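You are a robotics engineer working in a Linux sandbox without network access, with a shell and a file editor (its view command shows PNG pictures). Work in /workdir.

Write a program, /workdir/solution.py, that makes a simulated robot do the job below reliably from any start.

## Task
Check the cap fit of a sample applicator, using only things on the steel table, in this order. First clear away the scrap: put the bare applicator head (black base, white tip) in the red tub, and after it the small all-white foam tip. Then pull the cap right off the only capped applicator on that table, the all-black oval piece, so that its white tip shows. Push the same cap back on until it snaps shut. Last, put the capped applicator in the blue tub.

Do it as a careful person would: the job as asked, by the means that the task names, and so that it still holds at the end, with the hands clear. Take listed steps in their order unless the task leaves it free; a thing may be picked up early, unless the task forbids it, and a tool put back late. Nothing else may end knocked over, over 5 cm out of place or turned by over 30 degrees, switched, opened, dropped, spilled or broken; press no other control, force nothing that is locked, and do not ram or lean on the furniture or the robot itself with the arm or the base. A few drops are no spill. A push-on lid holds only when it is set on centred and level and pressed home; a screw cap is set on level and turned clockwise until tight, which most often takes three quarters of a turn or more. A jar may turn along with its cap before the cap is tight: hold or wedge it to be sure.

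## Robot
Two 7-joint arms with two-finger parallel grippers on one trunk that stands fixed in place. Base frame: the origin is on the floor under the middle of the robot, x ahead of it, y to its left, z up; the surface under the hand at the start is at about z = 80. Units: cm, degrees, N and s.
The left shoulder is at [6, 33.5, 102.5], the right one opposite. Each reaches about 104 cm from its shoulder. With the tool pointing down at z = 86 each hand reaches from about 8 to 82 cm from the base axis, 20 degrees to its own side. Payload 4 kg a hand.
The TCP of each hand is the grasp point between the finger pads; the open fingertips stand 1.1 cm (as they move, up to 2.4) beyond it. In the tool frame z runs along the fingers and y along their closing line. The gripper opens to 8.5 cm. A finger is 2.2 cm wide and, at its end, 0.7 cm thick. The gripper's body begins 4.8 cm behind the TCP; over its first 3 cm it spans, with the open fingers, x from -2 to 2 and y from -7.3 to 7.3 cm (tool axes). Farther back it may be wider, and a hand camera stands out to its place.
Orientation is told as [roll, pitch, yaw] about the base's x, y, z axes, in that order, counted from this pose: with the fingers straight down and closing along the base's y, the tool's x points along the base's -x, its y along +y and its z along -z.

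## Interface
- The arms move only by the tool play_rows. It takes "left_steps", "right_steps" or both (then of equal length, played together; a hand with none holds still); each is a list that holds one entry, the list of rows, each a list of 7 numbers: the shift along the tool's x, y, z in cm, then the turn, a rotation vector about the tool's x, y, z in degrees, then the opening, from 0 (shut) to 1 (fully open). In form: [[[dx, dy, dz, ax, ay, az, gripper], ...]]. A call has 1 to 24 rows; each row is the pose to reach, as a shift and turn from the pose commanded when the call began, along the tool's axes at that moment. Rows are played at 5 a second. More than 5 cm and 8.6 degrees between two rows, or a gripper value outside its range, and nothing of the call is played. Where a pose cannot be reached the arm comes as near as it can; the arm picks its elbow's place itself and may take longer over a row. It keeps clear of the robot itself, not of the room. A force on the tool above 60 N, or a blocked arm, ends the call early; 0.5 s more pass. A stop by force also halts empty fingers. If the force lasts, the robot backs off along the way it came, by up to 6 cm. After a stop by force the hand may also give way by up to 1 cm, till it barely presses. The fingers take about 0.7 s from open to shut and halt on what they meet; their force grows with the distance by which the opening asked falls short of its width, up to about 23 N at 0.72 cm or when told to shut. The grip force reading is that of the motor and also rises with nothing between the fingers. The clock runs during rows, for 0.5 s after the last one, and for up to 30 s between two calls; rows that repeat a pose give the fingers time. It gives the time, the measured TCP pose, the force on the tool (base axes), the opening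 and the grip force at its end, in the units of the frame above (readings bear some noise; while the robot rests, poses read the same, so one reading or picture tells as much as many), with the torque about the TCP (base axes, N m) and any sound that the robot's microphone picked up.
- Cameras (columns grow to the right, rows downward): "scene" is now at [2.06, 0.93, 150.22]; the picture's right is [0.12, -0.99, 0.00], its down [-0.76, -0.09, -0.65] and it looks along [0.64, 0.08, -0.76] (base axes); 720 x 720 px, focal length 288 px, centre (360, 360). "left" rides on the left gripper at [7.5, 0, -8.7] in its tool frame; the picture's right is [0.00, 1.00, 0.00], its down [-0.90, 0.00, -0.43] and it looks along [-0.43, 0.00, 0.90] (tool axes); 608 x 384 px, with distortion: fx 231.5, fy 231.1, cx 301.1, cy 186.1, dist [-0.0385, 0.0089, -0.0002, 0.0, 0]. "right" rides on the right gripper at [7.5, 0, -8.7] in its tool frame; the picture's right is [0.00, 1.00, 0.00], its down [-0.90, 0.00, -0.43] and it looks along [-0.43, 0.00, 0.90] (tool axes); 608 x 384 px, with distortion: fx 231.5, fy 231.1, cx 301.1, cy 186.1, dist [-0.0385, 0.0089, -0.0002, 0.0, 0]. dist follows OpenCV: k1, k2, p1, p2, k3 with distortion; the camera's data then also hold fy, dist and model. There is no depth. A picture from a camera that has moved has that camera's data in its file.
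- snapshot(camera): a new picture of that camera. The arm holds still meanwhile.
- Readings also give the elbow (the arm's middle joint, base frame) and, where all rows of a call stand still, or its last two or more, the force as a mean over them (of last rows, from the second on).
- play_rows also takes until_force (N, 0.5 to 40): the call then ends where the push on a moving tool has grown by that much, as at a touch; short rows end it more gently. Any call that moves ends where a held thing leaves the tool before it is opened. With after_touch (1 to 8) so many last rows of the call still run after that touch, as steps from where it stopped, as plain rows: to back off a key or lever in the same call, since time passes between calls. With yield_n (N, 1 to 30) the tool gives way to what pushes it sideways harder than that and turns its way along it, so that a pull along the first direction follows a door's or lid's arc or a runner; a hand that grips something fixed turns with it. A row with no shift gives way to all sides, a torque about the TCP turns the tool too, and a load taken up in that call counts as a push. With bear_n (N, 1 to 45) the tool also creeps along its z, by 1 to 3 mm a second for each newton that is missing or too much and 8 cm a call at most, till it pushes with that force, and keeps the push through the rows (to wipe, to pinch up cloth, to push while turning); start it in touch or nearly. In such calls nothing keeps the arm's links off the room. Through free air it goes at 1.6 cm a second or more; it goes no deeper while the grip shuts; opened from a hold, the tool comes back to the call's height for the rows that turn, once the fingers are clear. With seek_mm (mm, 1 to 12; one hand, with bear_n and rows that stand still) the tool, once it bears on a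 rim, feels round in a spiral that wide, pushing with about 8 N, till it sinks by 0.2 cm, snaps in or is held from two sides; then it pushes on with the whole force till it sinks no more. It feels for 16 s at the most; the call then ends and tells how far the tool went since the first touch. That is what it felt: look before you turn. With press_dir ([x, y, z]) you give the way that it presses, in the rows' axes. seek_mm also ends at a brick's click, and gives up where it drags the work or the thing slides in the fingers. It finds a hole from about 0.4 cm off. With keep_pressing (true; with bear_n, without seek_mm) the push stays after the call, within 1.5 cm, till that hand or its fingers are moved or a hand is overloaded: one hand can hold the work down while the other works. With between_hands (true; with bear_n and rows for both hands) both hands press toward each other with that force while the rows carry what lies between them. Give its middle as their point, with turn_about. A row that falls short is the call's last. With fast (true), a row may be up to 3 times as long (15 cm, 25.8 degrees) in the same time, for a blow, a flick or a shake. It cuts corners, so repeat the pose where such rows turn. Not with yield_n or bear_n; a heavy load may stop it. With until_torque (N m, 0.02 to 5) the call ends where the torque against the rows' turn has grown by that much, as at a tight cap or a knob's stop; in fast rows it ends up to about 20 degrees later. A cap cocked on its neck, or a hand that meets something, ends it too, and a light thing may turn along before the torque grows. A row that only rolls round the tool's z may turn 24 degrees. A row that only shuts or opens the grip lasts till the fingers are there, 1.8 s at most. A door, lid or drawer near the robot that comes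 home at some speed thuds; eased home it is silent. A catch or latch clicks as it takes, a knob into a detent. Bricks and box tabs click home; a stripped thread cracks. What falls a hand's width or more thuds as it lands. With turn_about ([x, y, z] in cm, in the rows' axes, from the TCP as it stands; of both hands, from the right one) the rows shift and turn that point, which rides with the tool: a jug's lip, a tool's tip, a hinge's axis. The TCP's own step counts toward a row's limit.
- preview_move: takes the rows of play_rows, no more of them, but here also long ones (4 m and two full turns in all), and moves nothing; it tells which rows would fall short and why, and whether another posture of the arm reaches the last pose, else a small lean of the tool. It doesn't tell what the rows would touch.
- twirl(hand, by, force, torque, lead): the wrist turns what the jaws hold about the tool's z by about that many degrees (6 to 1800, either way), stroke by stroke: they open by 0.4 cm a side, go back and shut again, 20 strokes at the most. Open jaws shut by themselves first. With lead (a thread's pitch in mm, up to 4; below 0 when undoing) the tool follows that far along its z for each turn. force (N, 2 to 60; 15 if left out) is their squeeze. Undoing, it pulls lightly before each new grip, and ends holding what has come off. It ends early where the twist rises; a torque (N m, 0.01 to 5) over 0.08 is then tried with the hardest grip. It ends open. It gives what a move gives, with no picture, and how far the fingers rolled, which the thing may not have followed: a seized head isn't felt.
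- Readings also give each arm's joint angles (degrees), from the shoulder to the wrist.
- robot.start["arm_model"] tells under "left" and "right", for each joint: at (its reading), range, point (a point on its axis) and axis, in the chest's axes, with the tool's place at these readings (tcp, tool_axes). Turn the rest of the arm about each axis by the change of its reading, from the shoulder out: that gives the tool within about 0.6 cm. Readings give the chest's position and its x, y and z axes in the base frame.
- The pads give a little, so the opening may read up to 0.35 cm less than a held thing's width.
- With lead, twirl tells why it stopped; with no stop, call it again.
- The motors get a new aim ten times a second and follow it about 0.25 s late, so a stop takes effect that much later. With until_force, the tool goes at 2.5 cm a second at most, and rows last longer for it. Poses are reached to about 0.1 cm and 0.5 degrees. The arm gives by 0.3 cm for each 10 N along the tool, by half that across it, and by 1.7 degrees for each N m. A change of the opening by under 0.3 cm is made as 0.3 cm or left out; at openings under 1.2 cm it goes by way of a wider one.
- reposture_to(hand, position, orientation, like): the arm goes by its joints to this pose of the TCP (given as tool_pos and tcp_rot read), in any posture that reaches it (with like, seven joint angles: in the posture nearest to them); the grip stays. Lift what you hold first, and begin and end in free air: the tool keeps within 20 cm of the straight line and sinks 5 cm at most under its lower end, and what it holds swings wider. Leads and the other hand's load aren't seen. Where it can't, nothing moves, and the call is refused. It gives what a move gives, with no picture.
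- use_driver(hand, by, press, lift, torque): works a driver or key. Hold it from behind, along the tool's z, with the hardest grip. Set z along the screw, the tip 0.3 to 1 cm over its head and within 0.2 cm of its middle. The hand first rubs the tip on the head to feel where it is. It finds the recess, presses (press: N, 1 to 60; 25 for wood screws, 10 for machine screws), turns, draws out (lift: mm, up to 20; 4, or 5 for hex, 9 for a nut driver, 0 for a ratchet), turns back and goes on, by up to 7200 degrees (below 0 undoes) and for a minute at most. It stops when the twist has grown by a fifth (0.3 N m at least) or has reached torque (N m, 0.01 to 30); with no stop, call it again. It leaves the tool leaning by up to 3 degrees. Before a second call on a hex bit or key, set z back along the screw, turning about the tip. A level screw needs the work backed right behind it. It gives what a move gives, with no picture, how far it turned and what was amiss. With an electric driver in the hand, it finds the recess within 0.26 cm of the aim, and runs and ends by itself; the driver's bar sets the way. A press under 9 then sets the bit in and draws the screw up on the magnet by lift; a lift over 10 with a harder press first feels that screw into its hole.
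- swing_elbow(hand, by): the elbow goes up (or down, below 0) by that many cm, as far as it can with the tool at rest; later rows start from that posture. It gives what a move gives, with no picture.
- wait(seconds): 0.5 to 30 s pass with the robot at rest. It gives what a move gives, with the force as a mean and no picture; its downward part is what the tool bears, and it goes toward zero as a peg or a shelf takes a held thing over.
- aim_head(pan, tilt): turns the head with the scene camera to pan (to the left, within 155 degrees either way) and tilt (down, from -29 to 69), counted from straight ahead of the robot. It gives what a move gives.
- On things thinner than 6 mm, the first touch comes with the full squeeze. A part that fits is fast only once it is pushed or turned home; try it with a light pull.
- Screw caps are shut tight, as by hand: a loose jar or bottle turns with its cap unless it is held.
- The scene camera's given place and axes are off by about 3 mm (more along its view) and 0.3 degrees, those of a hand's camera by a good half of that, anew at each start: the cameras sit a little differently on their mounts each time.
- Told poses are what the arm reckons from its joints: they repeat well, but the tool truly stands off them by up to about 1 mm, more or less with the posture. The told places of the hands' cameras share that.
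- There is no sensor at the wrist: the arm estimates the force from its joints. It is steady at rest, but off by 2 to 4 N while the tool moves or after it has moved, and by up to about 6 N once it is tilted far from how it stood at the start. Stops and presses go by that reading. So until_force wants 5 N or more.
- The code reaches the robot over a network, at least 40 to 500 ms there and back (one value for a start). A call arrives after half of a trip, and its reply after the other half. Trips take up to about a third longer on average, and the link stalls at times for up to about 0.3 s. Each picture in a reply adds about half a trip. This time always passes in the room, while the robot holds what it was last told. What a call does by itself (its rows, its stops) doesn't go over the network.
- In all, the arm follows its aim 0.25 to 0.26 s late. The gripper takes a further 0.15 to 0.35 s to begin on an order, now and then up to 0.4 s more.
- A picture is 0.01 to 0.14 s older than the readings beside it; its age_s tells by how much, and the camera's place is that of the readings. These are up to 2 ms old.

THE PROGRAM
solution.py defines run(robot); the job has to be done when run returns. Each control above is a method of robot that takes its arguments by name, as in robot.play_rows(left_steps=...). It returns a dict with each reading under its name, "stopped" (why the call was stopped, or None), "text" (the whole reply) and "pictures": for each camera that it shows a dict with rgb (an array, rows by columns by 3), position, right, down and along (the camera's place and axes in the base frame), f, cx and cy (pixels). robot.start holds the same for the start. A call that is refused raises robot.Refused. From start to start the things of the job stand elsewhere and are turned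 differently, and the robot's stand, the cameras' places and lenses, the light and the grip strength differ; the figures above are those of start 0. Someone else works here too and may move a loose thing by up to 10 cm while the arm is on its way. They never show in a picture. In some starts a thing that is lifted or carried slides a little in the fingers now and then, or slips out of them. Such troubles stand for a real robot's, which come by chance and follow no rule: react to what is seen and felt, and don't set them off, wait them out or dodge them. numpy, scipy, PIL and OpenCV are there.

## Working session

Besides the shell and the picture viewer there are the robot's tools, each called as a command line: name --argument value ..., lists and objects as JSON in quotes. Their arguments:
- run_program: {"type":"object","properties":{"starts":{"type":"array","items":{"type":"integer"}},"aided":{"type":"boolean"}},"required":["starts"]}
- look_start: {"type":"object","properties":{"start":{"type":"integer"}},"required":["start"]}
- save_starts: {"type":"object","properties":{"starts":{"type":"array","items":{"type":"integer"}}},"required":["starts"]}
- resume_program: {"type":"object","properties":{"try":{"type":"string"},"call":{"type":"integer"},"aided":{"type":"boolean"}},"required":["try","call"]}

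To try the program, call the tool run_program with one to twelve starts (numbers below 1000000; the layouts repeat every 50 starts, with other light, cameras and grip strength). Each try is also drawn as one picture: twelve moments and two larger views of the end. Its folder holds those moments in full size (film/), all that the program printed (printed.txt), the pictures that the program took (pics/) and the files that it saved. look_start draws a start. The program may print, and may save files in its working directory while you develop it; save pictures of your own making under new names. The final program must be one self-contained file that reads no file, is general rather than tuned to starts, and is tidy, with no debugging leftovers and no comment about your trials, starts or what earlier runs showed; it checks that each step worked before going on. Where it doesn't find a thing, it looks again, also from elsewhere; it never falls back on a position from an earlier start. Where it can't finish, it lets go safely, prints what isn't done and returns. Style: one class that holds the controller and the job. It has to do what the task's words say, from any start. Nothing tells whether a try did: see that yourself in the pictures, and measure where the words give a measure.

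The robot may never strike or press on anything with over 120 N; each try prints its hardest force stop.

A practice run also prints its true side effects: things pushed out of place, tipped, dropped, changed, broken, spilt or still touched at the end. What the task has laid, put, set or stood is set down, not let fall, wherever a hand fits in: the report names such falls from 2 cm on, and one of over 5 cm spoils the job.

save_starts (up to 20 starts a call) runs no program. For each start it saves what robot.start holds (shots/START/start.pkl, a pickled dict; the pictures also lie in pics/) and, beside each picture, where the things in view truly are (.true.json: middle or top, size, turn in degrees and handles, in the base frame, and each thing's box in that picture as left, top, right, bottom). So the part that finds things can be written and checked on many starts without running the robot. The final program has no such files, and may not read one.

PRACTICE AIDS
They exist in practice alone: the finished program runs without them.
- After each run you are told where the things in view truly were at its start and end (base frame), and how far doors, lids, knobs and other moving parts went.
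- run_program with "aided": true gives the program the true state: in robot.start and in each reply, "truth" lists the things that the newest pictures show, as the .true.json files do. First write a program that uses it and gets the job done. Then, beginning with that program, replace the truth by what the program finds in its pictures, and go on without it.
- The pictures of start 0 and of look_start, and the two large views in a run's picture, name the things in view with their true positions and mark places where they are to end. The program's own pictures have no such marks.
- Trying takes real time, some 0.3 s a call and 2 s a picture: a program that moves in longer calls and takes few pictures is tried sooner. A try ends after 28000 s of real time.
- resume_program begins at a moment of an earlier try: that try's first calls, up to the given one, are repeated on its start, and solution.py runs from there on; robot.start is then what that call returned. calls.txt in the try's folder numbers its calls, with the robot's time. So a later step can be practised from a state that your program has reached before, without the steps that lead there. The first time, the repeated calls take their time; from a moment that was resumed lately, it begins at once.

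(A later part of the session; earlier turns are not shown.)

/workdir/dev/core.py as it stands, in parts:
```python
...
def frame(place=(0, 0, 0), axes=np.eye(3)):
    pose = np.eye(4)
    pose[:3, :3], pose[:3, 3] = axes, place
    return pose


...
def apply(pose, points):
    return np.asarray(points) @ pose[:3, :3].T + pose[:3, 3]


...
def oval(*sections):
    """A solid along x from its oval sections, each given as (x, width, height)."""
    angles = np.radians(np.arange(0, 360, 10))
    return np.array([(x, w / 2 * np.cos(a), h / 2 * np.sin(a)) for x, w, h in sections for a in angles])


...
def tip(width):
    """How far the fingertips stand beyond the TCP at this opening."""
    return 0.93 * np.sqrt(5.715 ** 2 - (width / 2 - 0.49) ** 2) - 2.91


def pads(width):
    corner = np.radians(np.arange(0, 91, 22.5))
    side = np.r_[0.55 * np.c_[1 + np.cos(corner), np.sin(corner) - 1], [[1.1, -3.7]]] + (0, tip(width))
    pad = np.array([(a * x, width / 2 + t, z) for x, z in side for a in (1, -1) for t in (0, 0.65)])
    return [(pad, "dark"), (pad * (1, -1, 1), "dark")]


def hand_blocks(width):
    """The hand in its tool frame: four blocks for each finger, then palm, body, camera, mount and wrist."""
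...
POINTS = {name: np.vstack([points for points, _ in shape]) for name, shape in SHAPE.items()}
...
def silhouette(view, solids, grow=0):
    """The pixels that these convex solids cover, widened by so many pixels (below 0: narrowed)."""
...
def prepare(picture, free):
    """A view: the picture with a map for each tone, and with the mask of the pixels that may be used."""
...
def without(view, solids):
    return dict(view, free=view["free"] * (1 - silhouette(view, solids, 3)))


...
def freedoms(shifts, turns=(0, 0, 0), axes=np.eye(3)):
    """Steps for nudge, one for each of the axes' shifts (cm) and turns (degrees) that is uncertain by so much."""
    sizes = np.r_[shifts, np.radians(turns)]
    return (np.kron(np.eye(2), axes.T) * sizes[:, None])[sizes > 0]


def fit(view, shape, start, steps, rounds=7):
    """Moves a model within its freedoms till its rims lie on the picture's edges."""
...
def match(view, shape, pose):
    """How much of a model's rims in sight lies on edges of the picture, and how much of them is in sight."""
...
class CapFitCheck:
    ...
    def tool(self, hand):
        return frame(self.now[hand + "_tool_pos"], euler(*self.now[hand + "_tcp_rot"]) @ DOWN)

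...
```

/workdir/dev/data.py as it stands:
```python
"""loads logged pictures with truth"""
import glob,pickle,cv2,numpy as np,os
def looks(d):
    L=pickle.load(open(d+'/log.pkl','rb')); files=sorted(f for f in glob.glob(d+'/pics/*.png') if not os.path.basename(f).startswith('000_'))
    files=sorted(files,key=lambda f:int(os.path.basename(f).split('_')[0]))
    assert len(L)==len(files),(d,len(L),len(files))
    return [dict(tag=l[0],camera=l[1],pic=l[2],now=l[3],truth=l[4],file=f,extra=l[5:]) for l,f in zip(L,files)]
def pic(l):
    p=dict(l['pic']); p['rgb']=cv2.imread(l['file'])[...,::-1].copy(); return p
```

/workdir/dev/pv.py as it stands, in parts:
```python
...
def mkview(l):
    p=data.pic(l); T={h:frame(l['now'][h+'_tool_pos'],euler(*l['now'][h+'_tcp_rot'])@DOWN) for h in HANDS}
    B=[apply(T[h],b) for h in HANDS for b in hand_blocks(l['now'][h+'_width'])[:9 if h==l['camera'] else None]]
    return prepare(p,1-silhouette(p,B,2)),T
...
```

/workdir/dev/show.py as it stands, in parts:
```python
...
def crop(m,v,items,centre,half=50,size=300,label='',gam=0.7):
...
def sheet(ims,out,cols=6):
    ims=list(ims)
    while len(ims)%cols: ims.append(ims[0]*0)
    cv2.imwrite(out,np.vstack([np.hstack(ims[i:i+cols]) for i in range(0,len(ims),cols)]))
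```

```bash
cd /workdir && grep -A300 'take_base>meet' runs/015_start130/trace.txt | grep -v 'look' | sed 's/\.0\([],]\)/\1/g; s/push_cap>//; s/stopped in row/stop/; s/ w [0-9.]* g [0-9.]*//; s/\[[-0-9., ]*\] \[[-0-9., ]*\] F/F/' | cut -c1-130 | head -44;  grep 'look right' runs/015_start130/trace.txt | tail -17 | awk '{printf $1","}'; grep -h 'stopped' runs/015_start63/trace.txt runs/015_start109/trace.txt | cut -c1-200
```

```text
44 90.9 pull_cap>take_base>meet>travel r F 1.6  capped@r[0.6, 0, 1.5]  
45 95.9 pull_cap>take_base>meet>travel l F 1.5  capped@r[0.6, 0, 1.4]  
46 101.2 pull_cap>take_base>meet>travel l F 5.4  capped@r[0.6, 0, 1.4]  
     measure capped [0.24, 0.1, -0.51] yaw 0.0 match [0.77, 0.67] err [-0.06, -0.09, 0.58]
48 103.3 pull_cap>take_base l F 4.9  capped@r[0.6, -0, 1.4]  
49 105.2 pull_cap>take_base l F 5.6  capped@r[0.6, -0, 1.4]  
50 106.8 pull_cap>take_base>grip l F 8.1  capped@r[0.6, -0, 1.4]  
51 108.5 pull_cap>advance l F 9.6  capped@r[0.6, -0, 1.5] body@l[-0.1, 0.1, 4] gap1.4/-0.00 pop 
52 110.0 pull_cap>advance l F 4.7  cap@r[0.2, 0, 1.5] body@l[-0.1, 0.1, 4] gap5.5/1.41  
     measure body [-0.09, 0.02, 0.06] yaw -0.4 match [0.96, 0.7] err [0.1, -0.13, 0.11]
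54 111.4 line_up l F 5.7  cap@r[0.2, 0, 1.4] body@l[-0.1, 0.1, 4] gap4.9/5.56  
     measure body [-0.02, -0.03, 0.06] yaw 0.4 match [0.98, 0.7] err [0.03, -0.13, -0.02]
     measure cap [0.19, 0.06, -0.25] yaw -0.0 match [0.74, 0.7] err [-0.27, -0.11, 0.8]
56 112.9 line_up l F 5.8  cap@r[0.2, 0, 1.4] body@l[-0.1, 0.1, 4] gap3.9/5.24  
     measure body [-0.03, 0.03, 0] yaw 0.4 match [0.93, 0.67] err [0.11, -0.07, -0.01]
     measure cap [0.12, -0.02, -0.22] yaw -0.0 match [0.73, 0.72] err [-0.37, -0.1, 1.02]
58 114.3 line_up l F 5.4  cap@r[0.2, -0.1, 1.4] body@l[-0.1, 0.1, 4] gap3.7/4.28  
59 116.1 line_up l F 5.9  cap@r[0.2, 0, 1.4] body@l[-0.1, 0.1, 4] gap3.7/4.13  stop 5 (left hand): the force on the tool changed b
60 117.0 advance l F 5.9  cap@r[0.2, -0, 1.5] body@l[-0.1, 0.1, 4] gap4.6/4.14  
61 117.9 line_up l F 6.9  cap@r[0.2, 0, 1.4] body@l[-0.1, 0.1, 4] gap4.5/5.05  
     measure body [0.03, -0.05, -0.09] yaw -1.0 match [0.98, 0.69] err [0.05, -0.07, 0.09]
     measure cap [-0.26, -0.04, 0.69] yaw 0.0 match [0.79, 0.6] err [-0.13, -0.1, 0.35]
63 119.3 line_up l F 5.4  cap@r[0.2, 0, 1.4] body@l[-0, 0.2, 4] gap4.0/4.62  
     measure body [0.02, 0.01, 0.13] yaw 0.5 match [0.97, 0.68] err [0.01, -0.08, 0.02]
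     measure cap [-0.02, 0, 0.04] yaw -0.0 match [0.79, 0.6] err [-0.1, -0.1, 0.32]
65 120.7 line_up l F 5.7  cap@r[0.2, 0, 1.4] body@l[-0.1, 0.1, 4] gap3.6/4.15  
66 123.8 line_up l F 6.0  cap@r[0.2, -0, 1.5] body@l[-0.1, 0.1, 4] gap0.9/3.72  stop 11 (left hand): the force on the tool changed
67 125.3 advance l F 5.8  cap@r[0.2, -0, 1.4] body@l[-0.1, 0.2, 4] gap4.8/1.03  
68 126.2 line_up l F 5.2  cap@r[0.2, -0, 1.5] body@l[-0.1, 0.2, 4] gap4.8/5.02  
     measure body [0, -0.01, -0.07] yaw -0.1 match [0.96, 0.7] err [0.11, -0.1, 0.06]
     measure cap [-0.09, 0.02, 0.1] yaw 0.0 match [0.85, 0.59] err [0, -0.17, 0.16]
70 127.6 line_up l F 5.4  cap@r[0.2, -0.1, 1.5] body@l[-0.1, 0.2, 3.9] gap4.2/4.93  
     measure body [0.02, -0.02, 0.04] yaw -0.1 match [0.97, 0.69] err [0.06, -0.11, 0.07]
     measure cap [0.03, -0.04, -0] yaw -0.0 match [0.88, 0.59] err [-0.01, -0.15, 0.17]
72 129.0 line_up l F 4.5  cap@r[0.2, -0.1, 1.5] body@l[-0.1, 0.2, 4] gap3.6/4.18  
73 132.0 line_up l F 6.5  cap@r[0.2, -0, 1.5] body@l[-0.1, 0.1, 3.9] gap0.9/3.64  stop 11 (left hand): the force on the tool chang
74 133.8 advance l F 5.0  cap@r[0.2, -0, 1.5] body@l[-0.1, 0.1, 4.1] gap5.0/0.90  
75 134.7 line_up l F 5.9  cap@r[0.2, -0, 1.5] body@l[-0.1, 0.1, 4] gap5.0/5.06  
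     measure body [-0.03, 0.05, -0.08] yaw 0.1 match [0.92, 0.71] err [0.11, -0.09, 0.04]
     measure cap [0.12, 0.1, -0.38] yaw 0.0 match [0.73, 0.7] err [-0.11, -0.23, 0.53]
77 136.1 line_up l F 6.4  cap@r[0.2, 0, 1.5] body@l[-0.1, 0.1, 4] gap3.9/5.19  
     measure body [-0, -0.03, -0.06] yaw -0.7 match [0.92, 0.67] err [0.04, -0.1, 0.1]
     measure cap [0.14, -0.04, -0.32] yaw 0.0 match [0.71, 0.72] err [-0.24, -0.2, 0.86]
79 137.6 line_up l F 6.0  cap@r[0.2, 0, 1.4] body@l[-0.1, 0.1, 4] gap3.6/4.25  
53,55,57,62,64,69,71,76,78,83,85,93,95,104,110,114,117,
```

```bash
cd /workdir && python3 dev/pv.py 015_start130+015_start52+015_start128 47,53,57,69,93+$(grep 'look right.*take_base' runs/015_start52/trace.txt | awk '{print $1}')+$(grep 'look right.*take_base\|look right push_cap' runs/015_start128/trace.txt | head -2 | awk '{printf $1","}' | sed 's/,$//') 75 400 4
```

```text
(no output)
```

View /workdir/view/a.png

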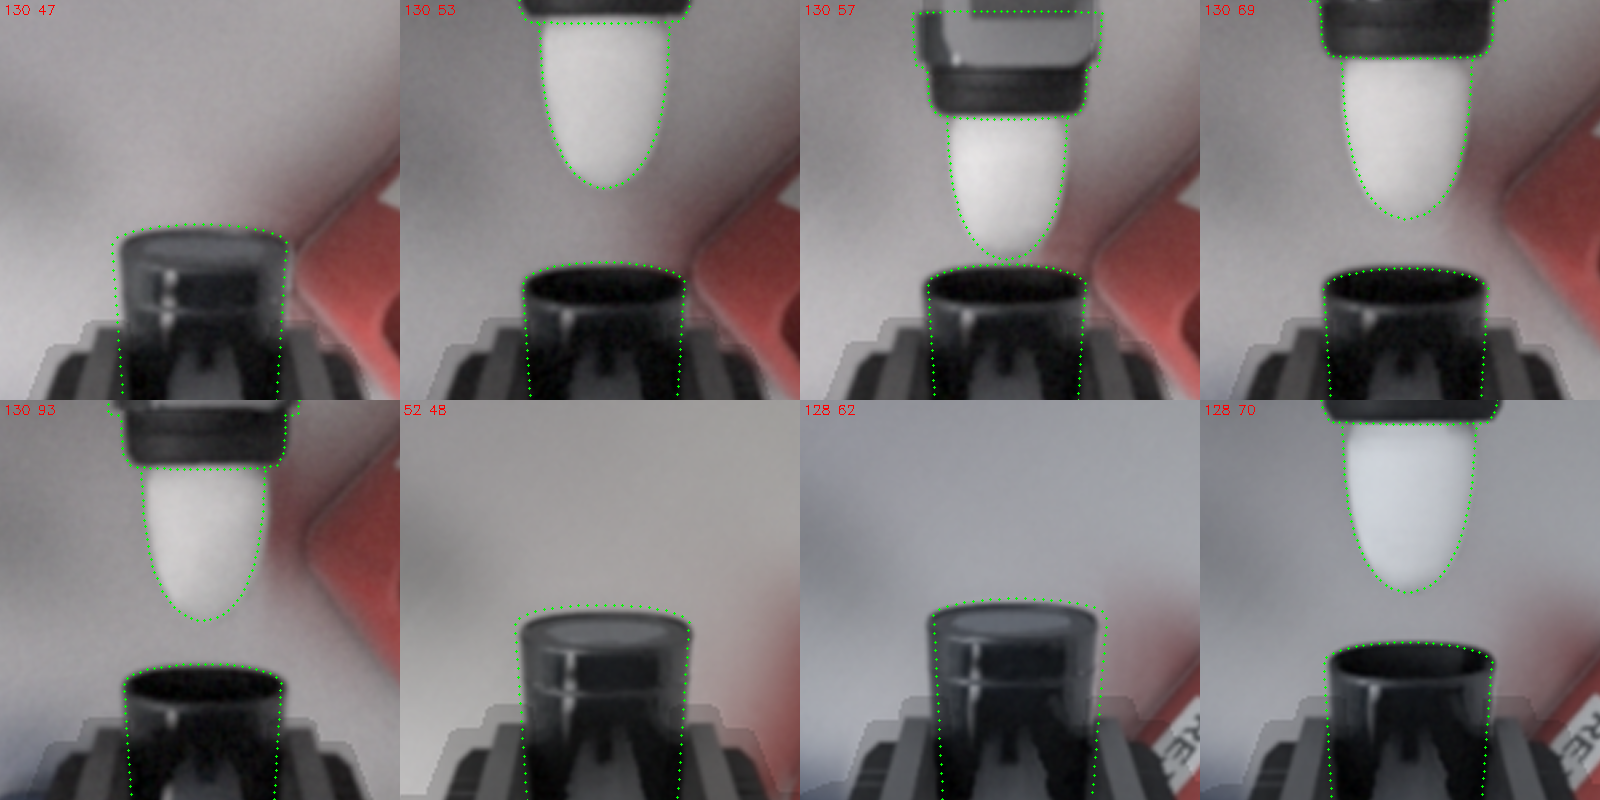

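```bash
cd /workdir && cat > /tmp/t4.py <<'E'
import sys; sys.path.insert(0,'/workdir/dev')
from pv import *; import glob
ims=[]
for d in sorted(glob.glob('runs/010_*'))[:4]:
    for l in data.looks(d):
        if l['camera']=='left' and l['tag'] in('open','standoff'):
            v,T=mkview(l); ims.append(show.crop(core,dict(v,free=v['free']*0+1),[],(300,160),75,400,d[9:],0.6))
show.sheet(ims,'view/a.png',4)
E
python3 /tmp/t4.py
```

```text
(no output)
```

View /workdir/view/a.png

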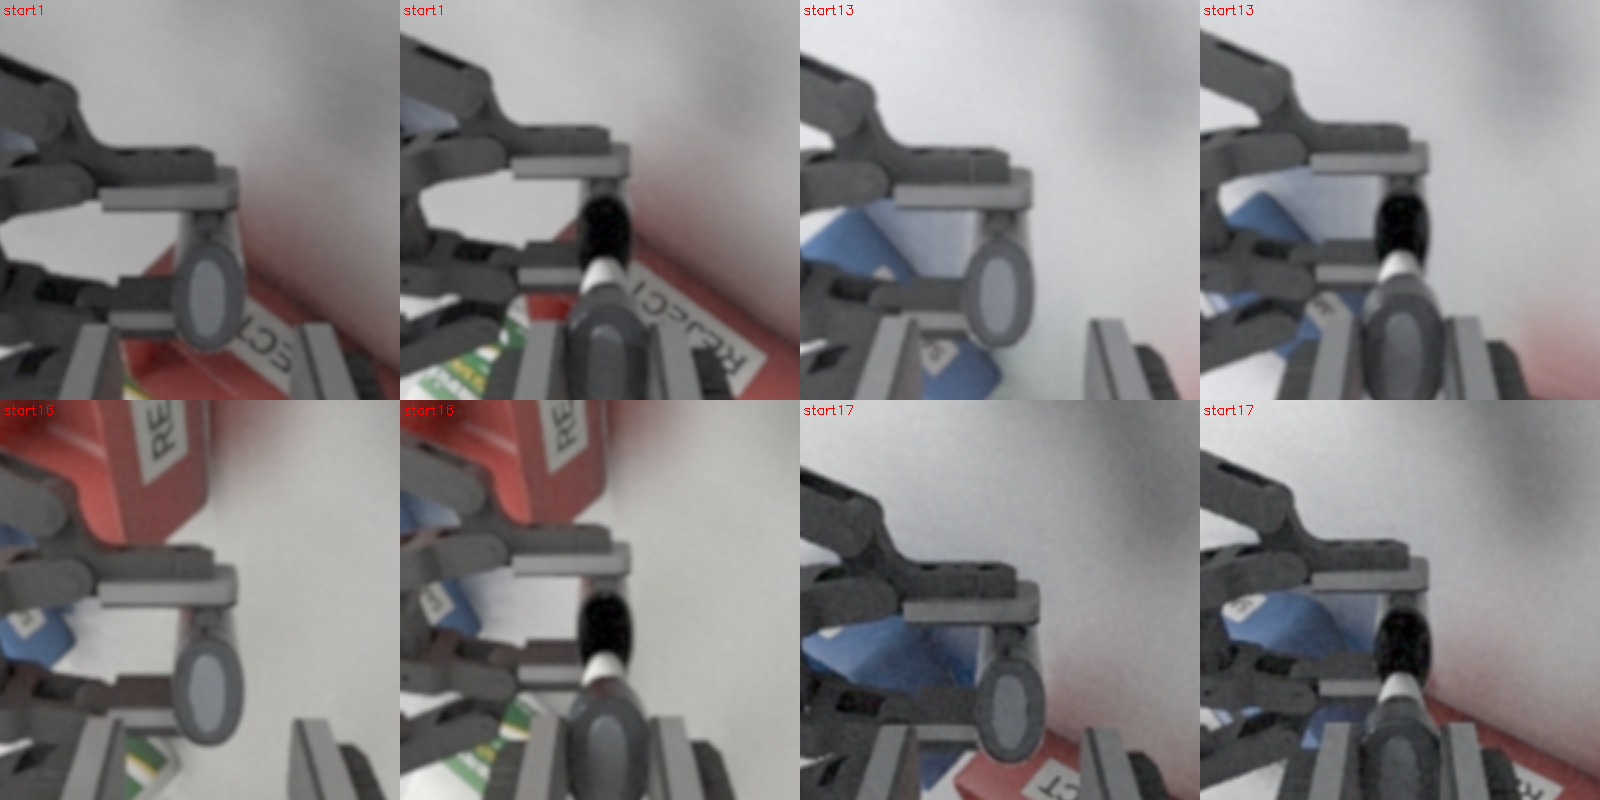

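```bash
cd /workdir && cat > /tmp/t5.py <<'E'
import sys; sys.path.insert(0,'/workdir/dev')
from pv import *; import glob
ims=[]; rng=np.random.default_rng(0); R=[]
for d in sorted(glob.glob('runs/01[01]_*')):
    out=[d[14:]]
    for l in data.looks(d):
        if l['camera']=='left' and l['tag'] in('open','standoff'):
            v,T=mkview(l); tool=T['left']; w=l['now']['left_width']; p=data.pic(l)
            if l['tag']=='standoff':
                view = prepare(p, 1 - silhouette(p, [apply(tool, b) for b in hand_blocks(w)[1:8:2]], 2))
                seen = fit(view, pads(w), tool, freedoms((0.22, 0.22, 0.22)), rounds=9); err=apply(np.linalg.inv(tool), seen[:3, 3]); out+=['cal',err.round(2).tolist(),round(match(view,pads(w),seen)[0],2)]
            v['position']=v['position']-tool[:3,:3]@err
            if sys.argv[1]=='own': v=prepare(dict(p,position=v['position']),1-silhouette(v,[apply(tool,b) for b in hand_blocks(w)[:9]],2))
            base=tool@frame((0,0,tip(1.8)-0.6),np.array([[0,0,1],[-1,0,0],[0,-1,0]]).T)
            face=base@frame((3 if l['tag']=='standoff' else 6.8,0,0))
            if l['tag']=='open': v=without(v,[apply(base@frame((2.2,0,0)),POINTS['body'])])
            S=[(oval((0,3.1,1.8)),'dark')]; zs=[]
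            for k in range(6):
                st=face@frame((rng.normal(0,0.2),rng.normal(0,0.1),[-0.9,-0.5,-0.2,0.2,0.5,0.9][k]))
                P=fit(v,S,st,freedoms((0,0.2,0.6),axes=face[:3,:3]),rounds=9); zs.append((np.linalg.inv(face)@P)[2,3])
            out+=[l['tag'][0],round(np.median(zs),2),round(np.abs(zs-np.median(zs)).max(),2),np.round(match(v,S,P),2).tolist()]
            ims.append(show.crop(core,v,[(S,P,(0,255,0))],(300,170),45,200,d[14:],0.6))
    print(*out)
show.sheet(ims[::3][:16],'view/a.png',8)
E
export OMP_NUM_THREADS=1; python3 /tmp/t5.py own
```

```text
1 cal [-0.04, 0.15, -0.08] 0.8 s 1.15 2.54 [0.5799999833106995, 0.9200000166893005] o 0.07 0.02 [0.9599999785423279, 0.7799999713897705]
13 cal [0.17, 0.07, 0.2] 0.89 s 0.07 0.01 [0.8100000023841858, 1.0] o 0.04 0.01 [1.0, 0.7400000095367432]
16 cal [0.2, 0.16, 0.12] 0.83 s -0.04 0.01 [0.800000011920929, 1.0] o -0.0 0.05 [1.0, 0.75]
17 cal [-0.14, -0.02, 0.12] 0.81 s -0.28 0.0 [0.8199999928474426, 1.0] o -0.04 0.0 [1.0, 0.7400000095367432]
20 cal [0.0, -0.08, -0.04] 0.85 s -0.09 0.02 [0.8500000238418579, 1.0] o 0.07 0.03 [0.9800000190734863, 0.7799999713897705]
28 cal [-0.02, 0.07, 0.06] 0.94 s 0.2 0.01 [0.8399999737739563, 1.0] o 0.14 0.01 [1.0, 0.7599999904632568]
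30 cal [0.02, 0.1, 0.02] 0.77 s -0.03 0.0 [0.8299999833106995, 1.0] o -0.1 0.04 [0.9700000286102295, 0.7799999713897705]
46 cal [-0.07, 0.2, 0.21] 0.91 s -0.0 0.02 [0.8299999833106995, 1.0] o -0.04 0.01 [1.0, 0.7300000190734863]
48 cal [0.1, -0.02, 0.08] 0.87 s 0.08 0.01 [0.800000011920929, 1.0] o 0.01 0.02 [1.0, 0.75]
6 cal [0.12, -0.05, -0.02] 0.81 s -0.14 0.0 [0.8199999928474426, 1.0] o 0.03 0.02 [1.0, 0.7599999904632568]
8 cal [-0.12, 0.08, 0.2] 0.64 s 1.22 1.29 [0.550000011920929, 0.949999988079071] o 0.04 0.03 [1.0, 0.7799999713897705]
9 cal [0.11, 0.12, -0.16] 0.92 s 0.16 0.01 [0.8100000023841858, 1.0] o -0.01 0.03 [0.9900000095367432, 0.7400000095367432]
52 cal [0.25, -0.03, -0.19] 0.81 s -0.04 0.0 [0.8199999928474426, 1.0] o -0.05 0.02 [1.0, 0.7400000095367432]
53 cal [0.18, 0.14, -0.19] 0.87 s -0.07 0.01 [0.7900000214576721, 1.0] o 0.0 0.03 [0.949999988079071, 0.7699999809265137]
54 cal [0.13, 0.2, 0.13] 0.9 s -0.04 0.0 [0.8500000238418579, 1.0] o -0.03 0.01 [0.9700000286102295, 0.7400000095367432]
55 cal [-0.14, 0.02, -0.2] 0.93 s -0.06 1.27 [0.5600000023841858, 1.0] o 0.01 0.01 [0.9900000095367432, 0.75]
57 cal [-0.08, -0.05, 0.16] 0.93 s 0.02 0.01 [0.8399999737739563, 1.0] o 0.17 0.01 [1.0, 0.75]
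60 cal [0.11, -0.1, -0.27] 0.64 s -0.01 0.01 [0.7699999809265137, 1.0] o 0.05 0.03 [0.949999988079071, 0.8100000023841858]
61 cal [-0.11, -0.12, 0.09] 0.91 s 0.05 0.01 [0.800000011920929, 1.0] o -0.03 0.01 [1.0, 0.75]
62 cal [-0.04, 0.15, -0.05] 0.88 s -0.06 0.01 [0.800000011920929, 1.0] o -0.03 0.01 [0.9900000095367432, 0.7599999904632568]
63 cal [0.13, 0.18, -0.07] 0.87 s -0.14 0.01 [0.8500000238418579, 1.0] o 0.08 0.03 [0.9599999785423279, 0.7300000190734863]
64 cal [0.1, -0.04, -0.35] 0.93 s -0.03 0.01 [0.8100000023841858, 1.0] o 0.07 0.04 [1.0, 0.7699999809265137]
65 cal [0.3, 0.02, -0.17] 0.92 s -0.19 0.01 [0.8100000023841858, 1.0] o -0.01 0.01 [0.9800000190734863, 0.75]
98 cal [0.02, 0.04, 0.13] 0.85 s -0.17 0.01 [0.8100000023841858, 1.0] o -0.03 0.03 [0.9800000190734863, 0.7300000190734863]
```

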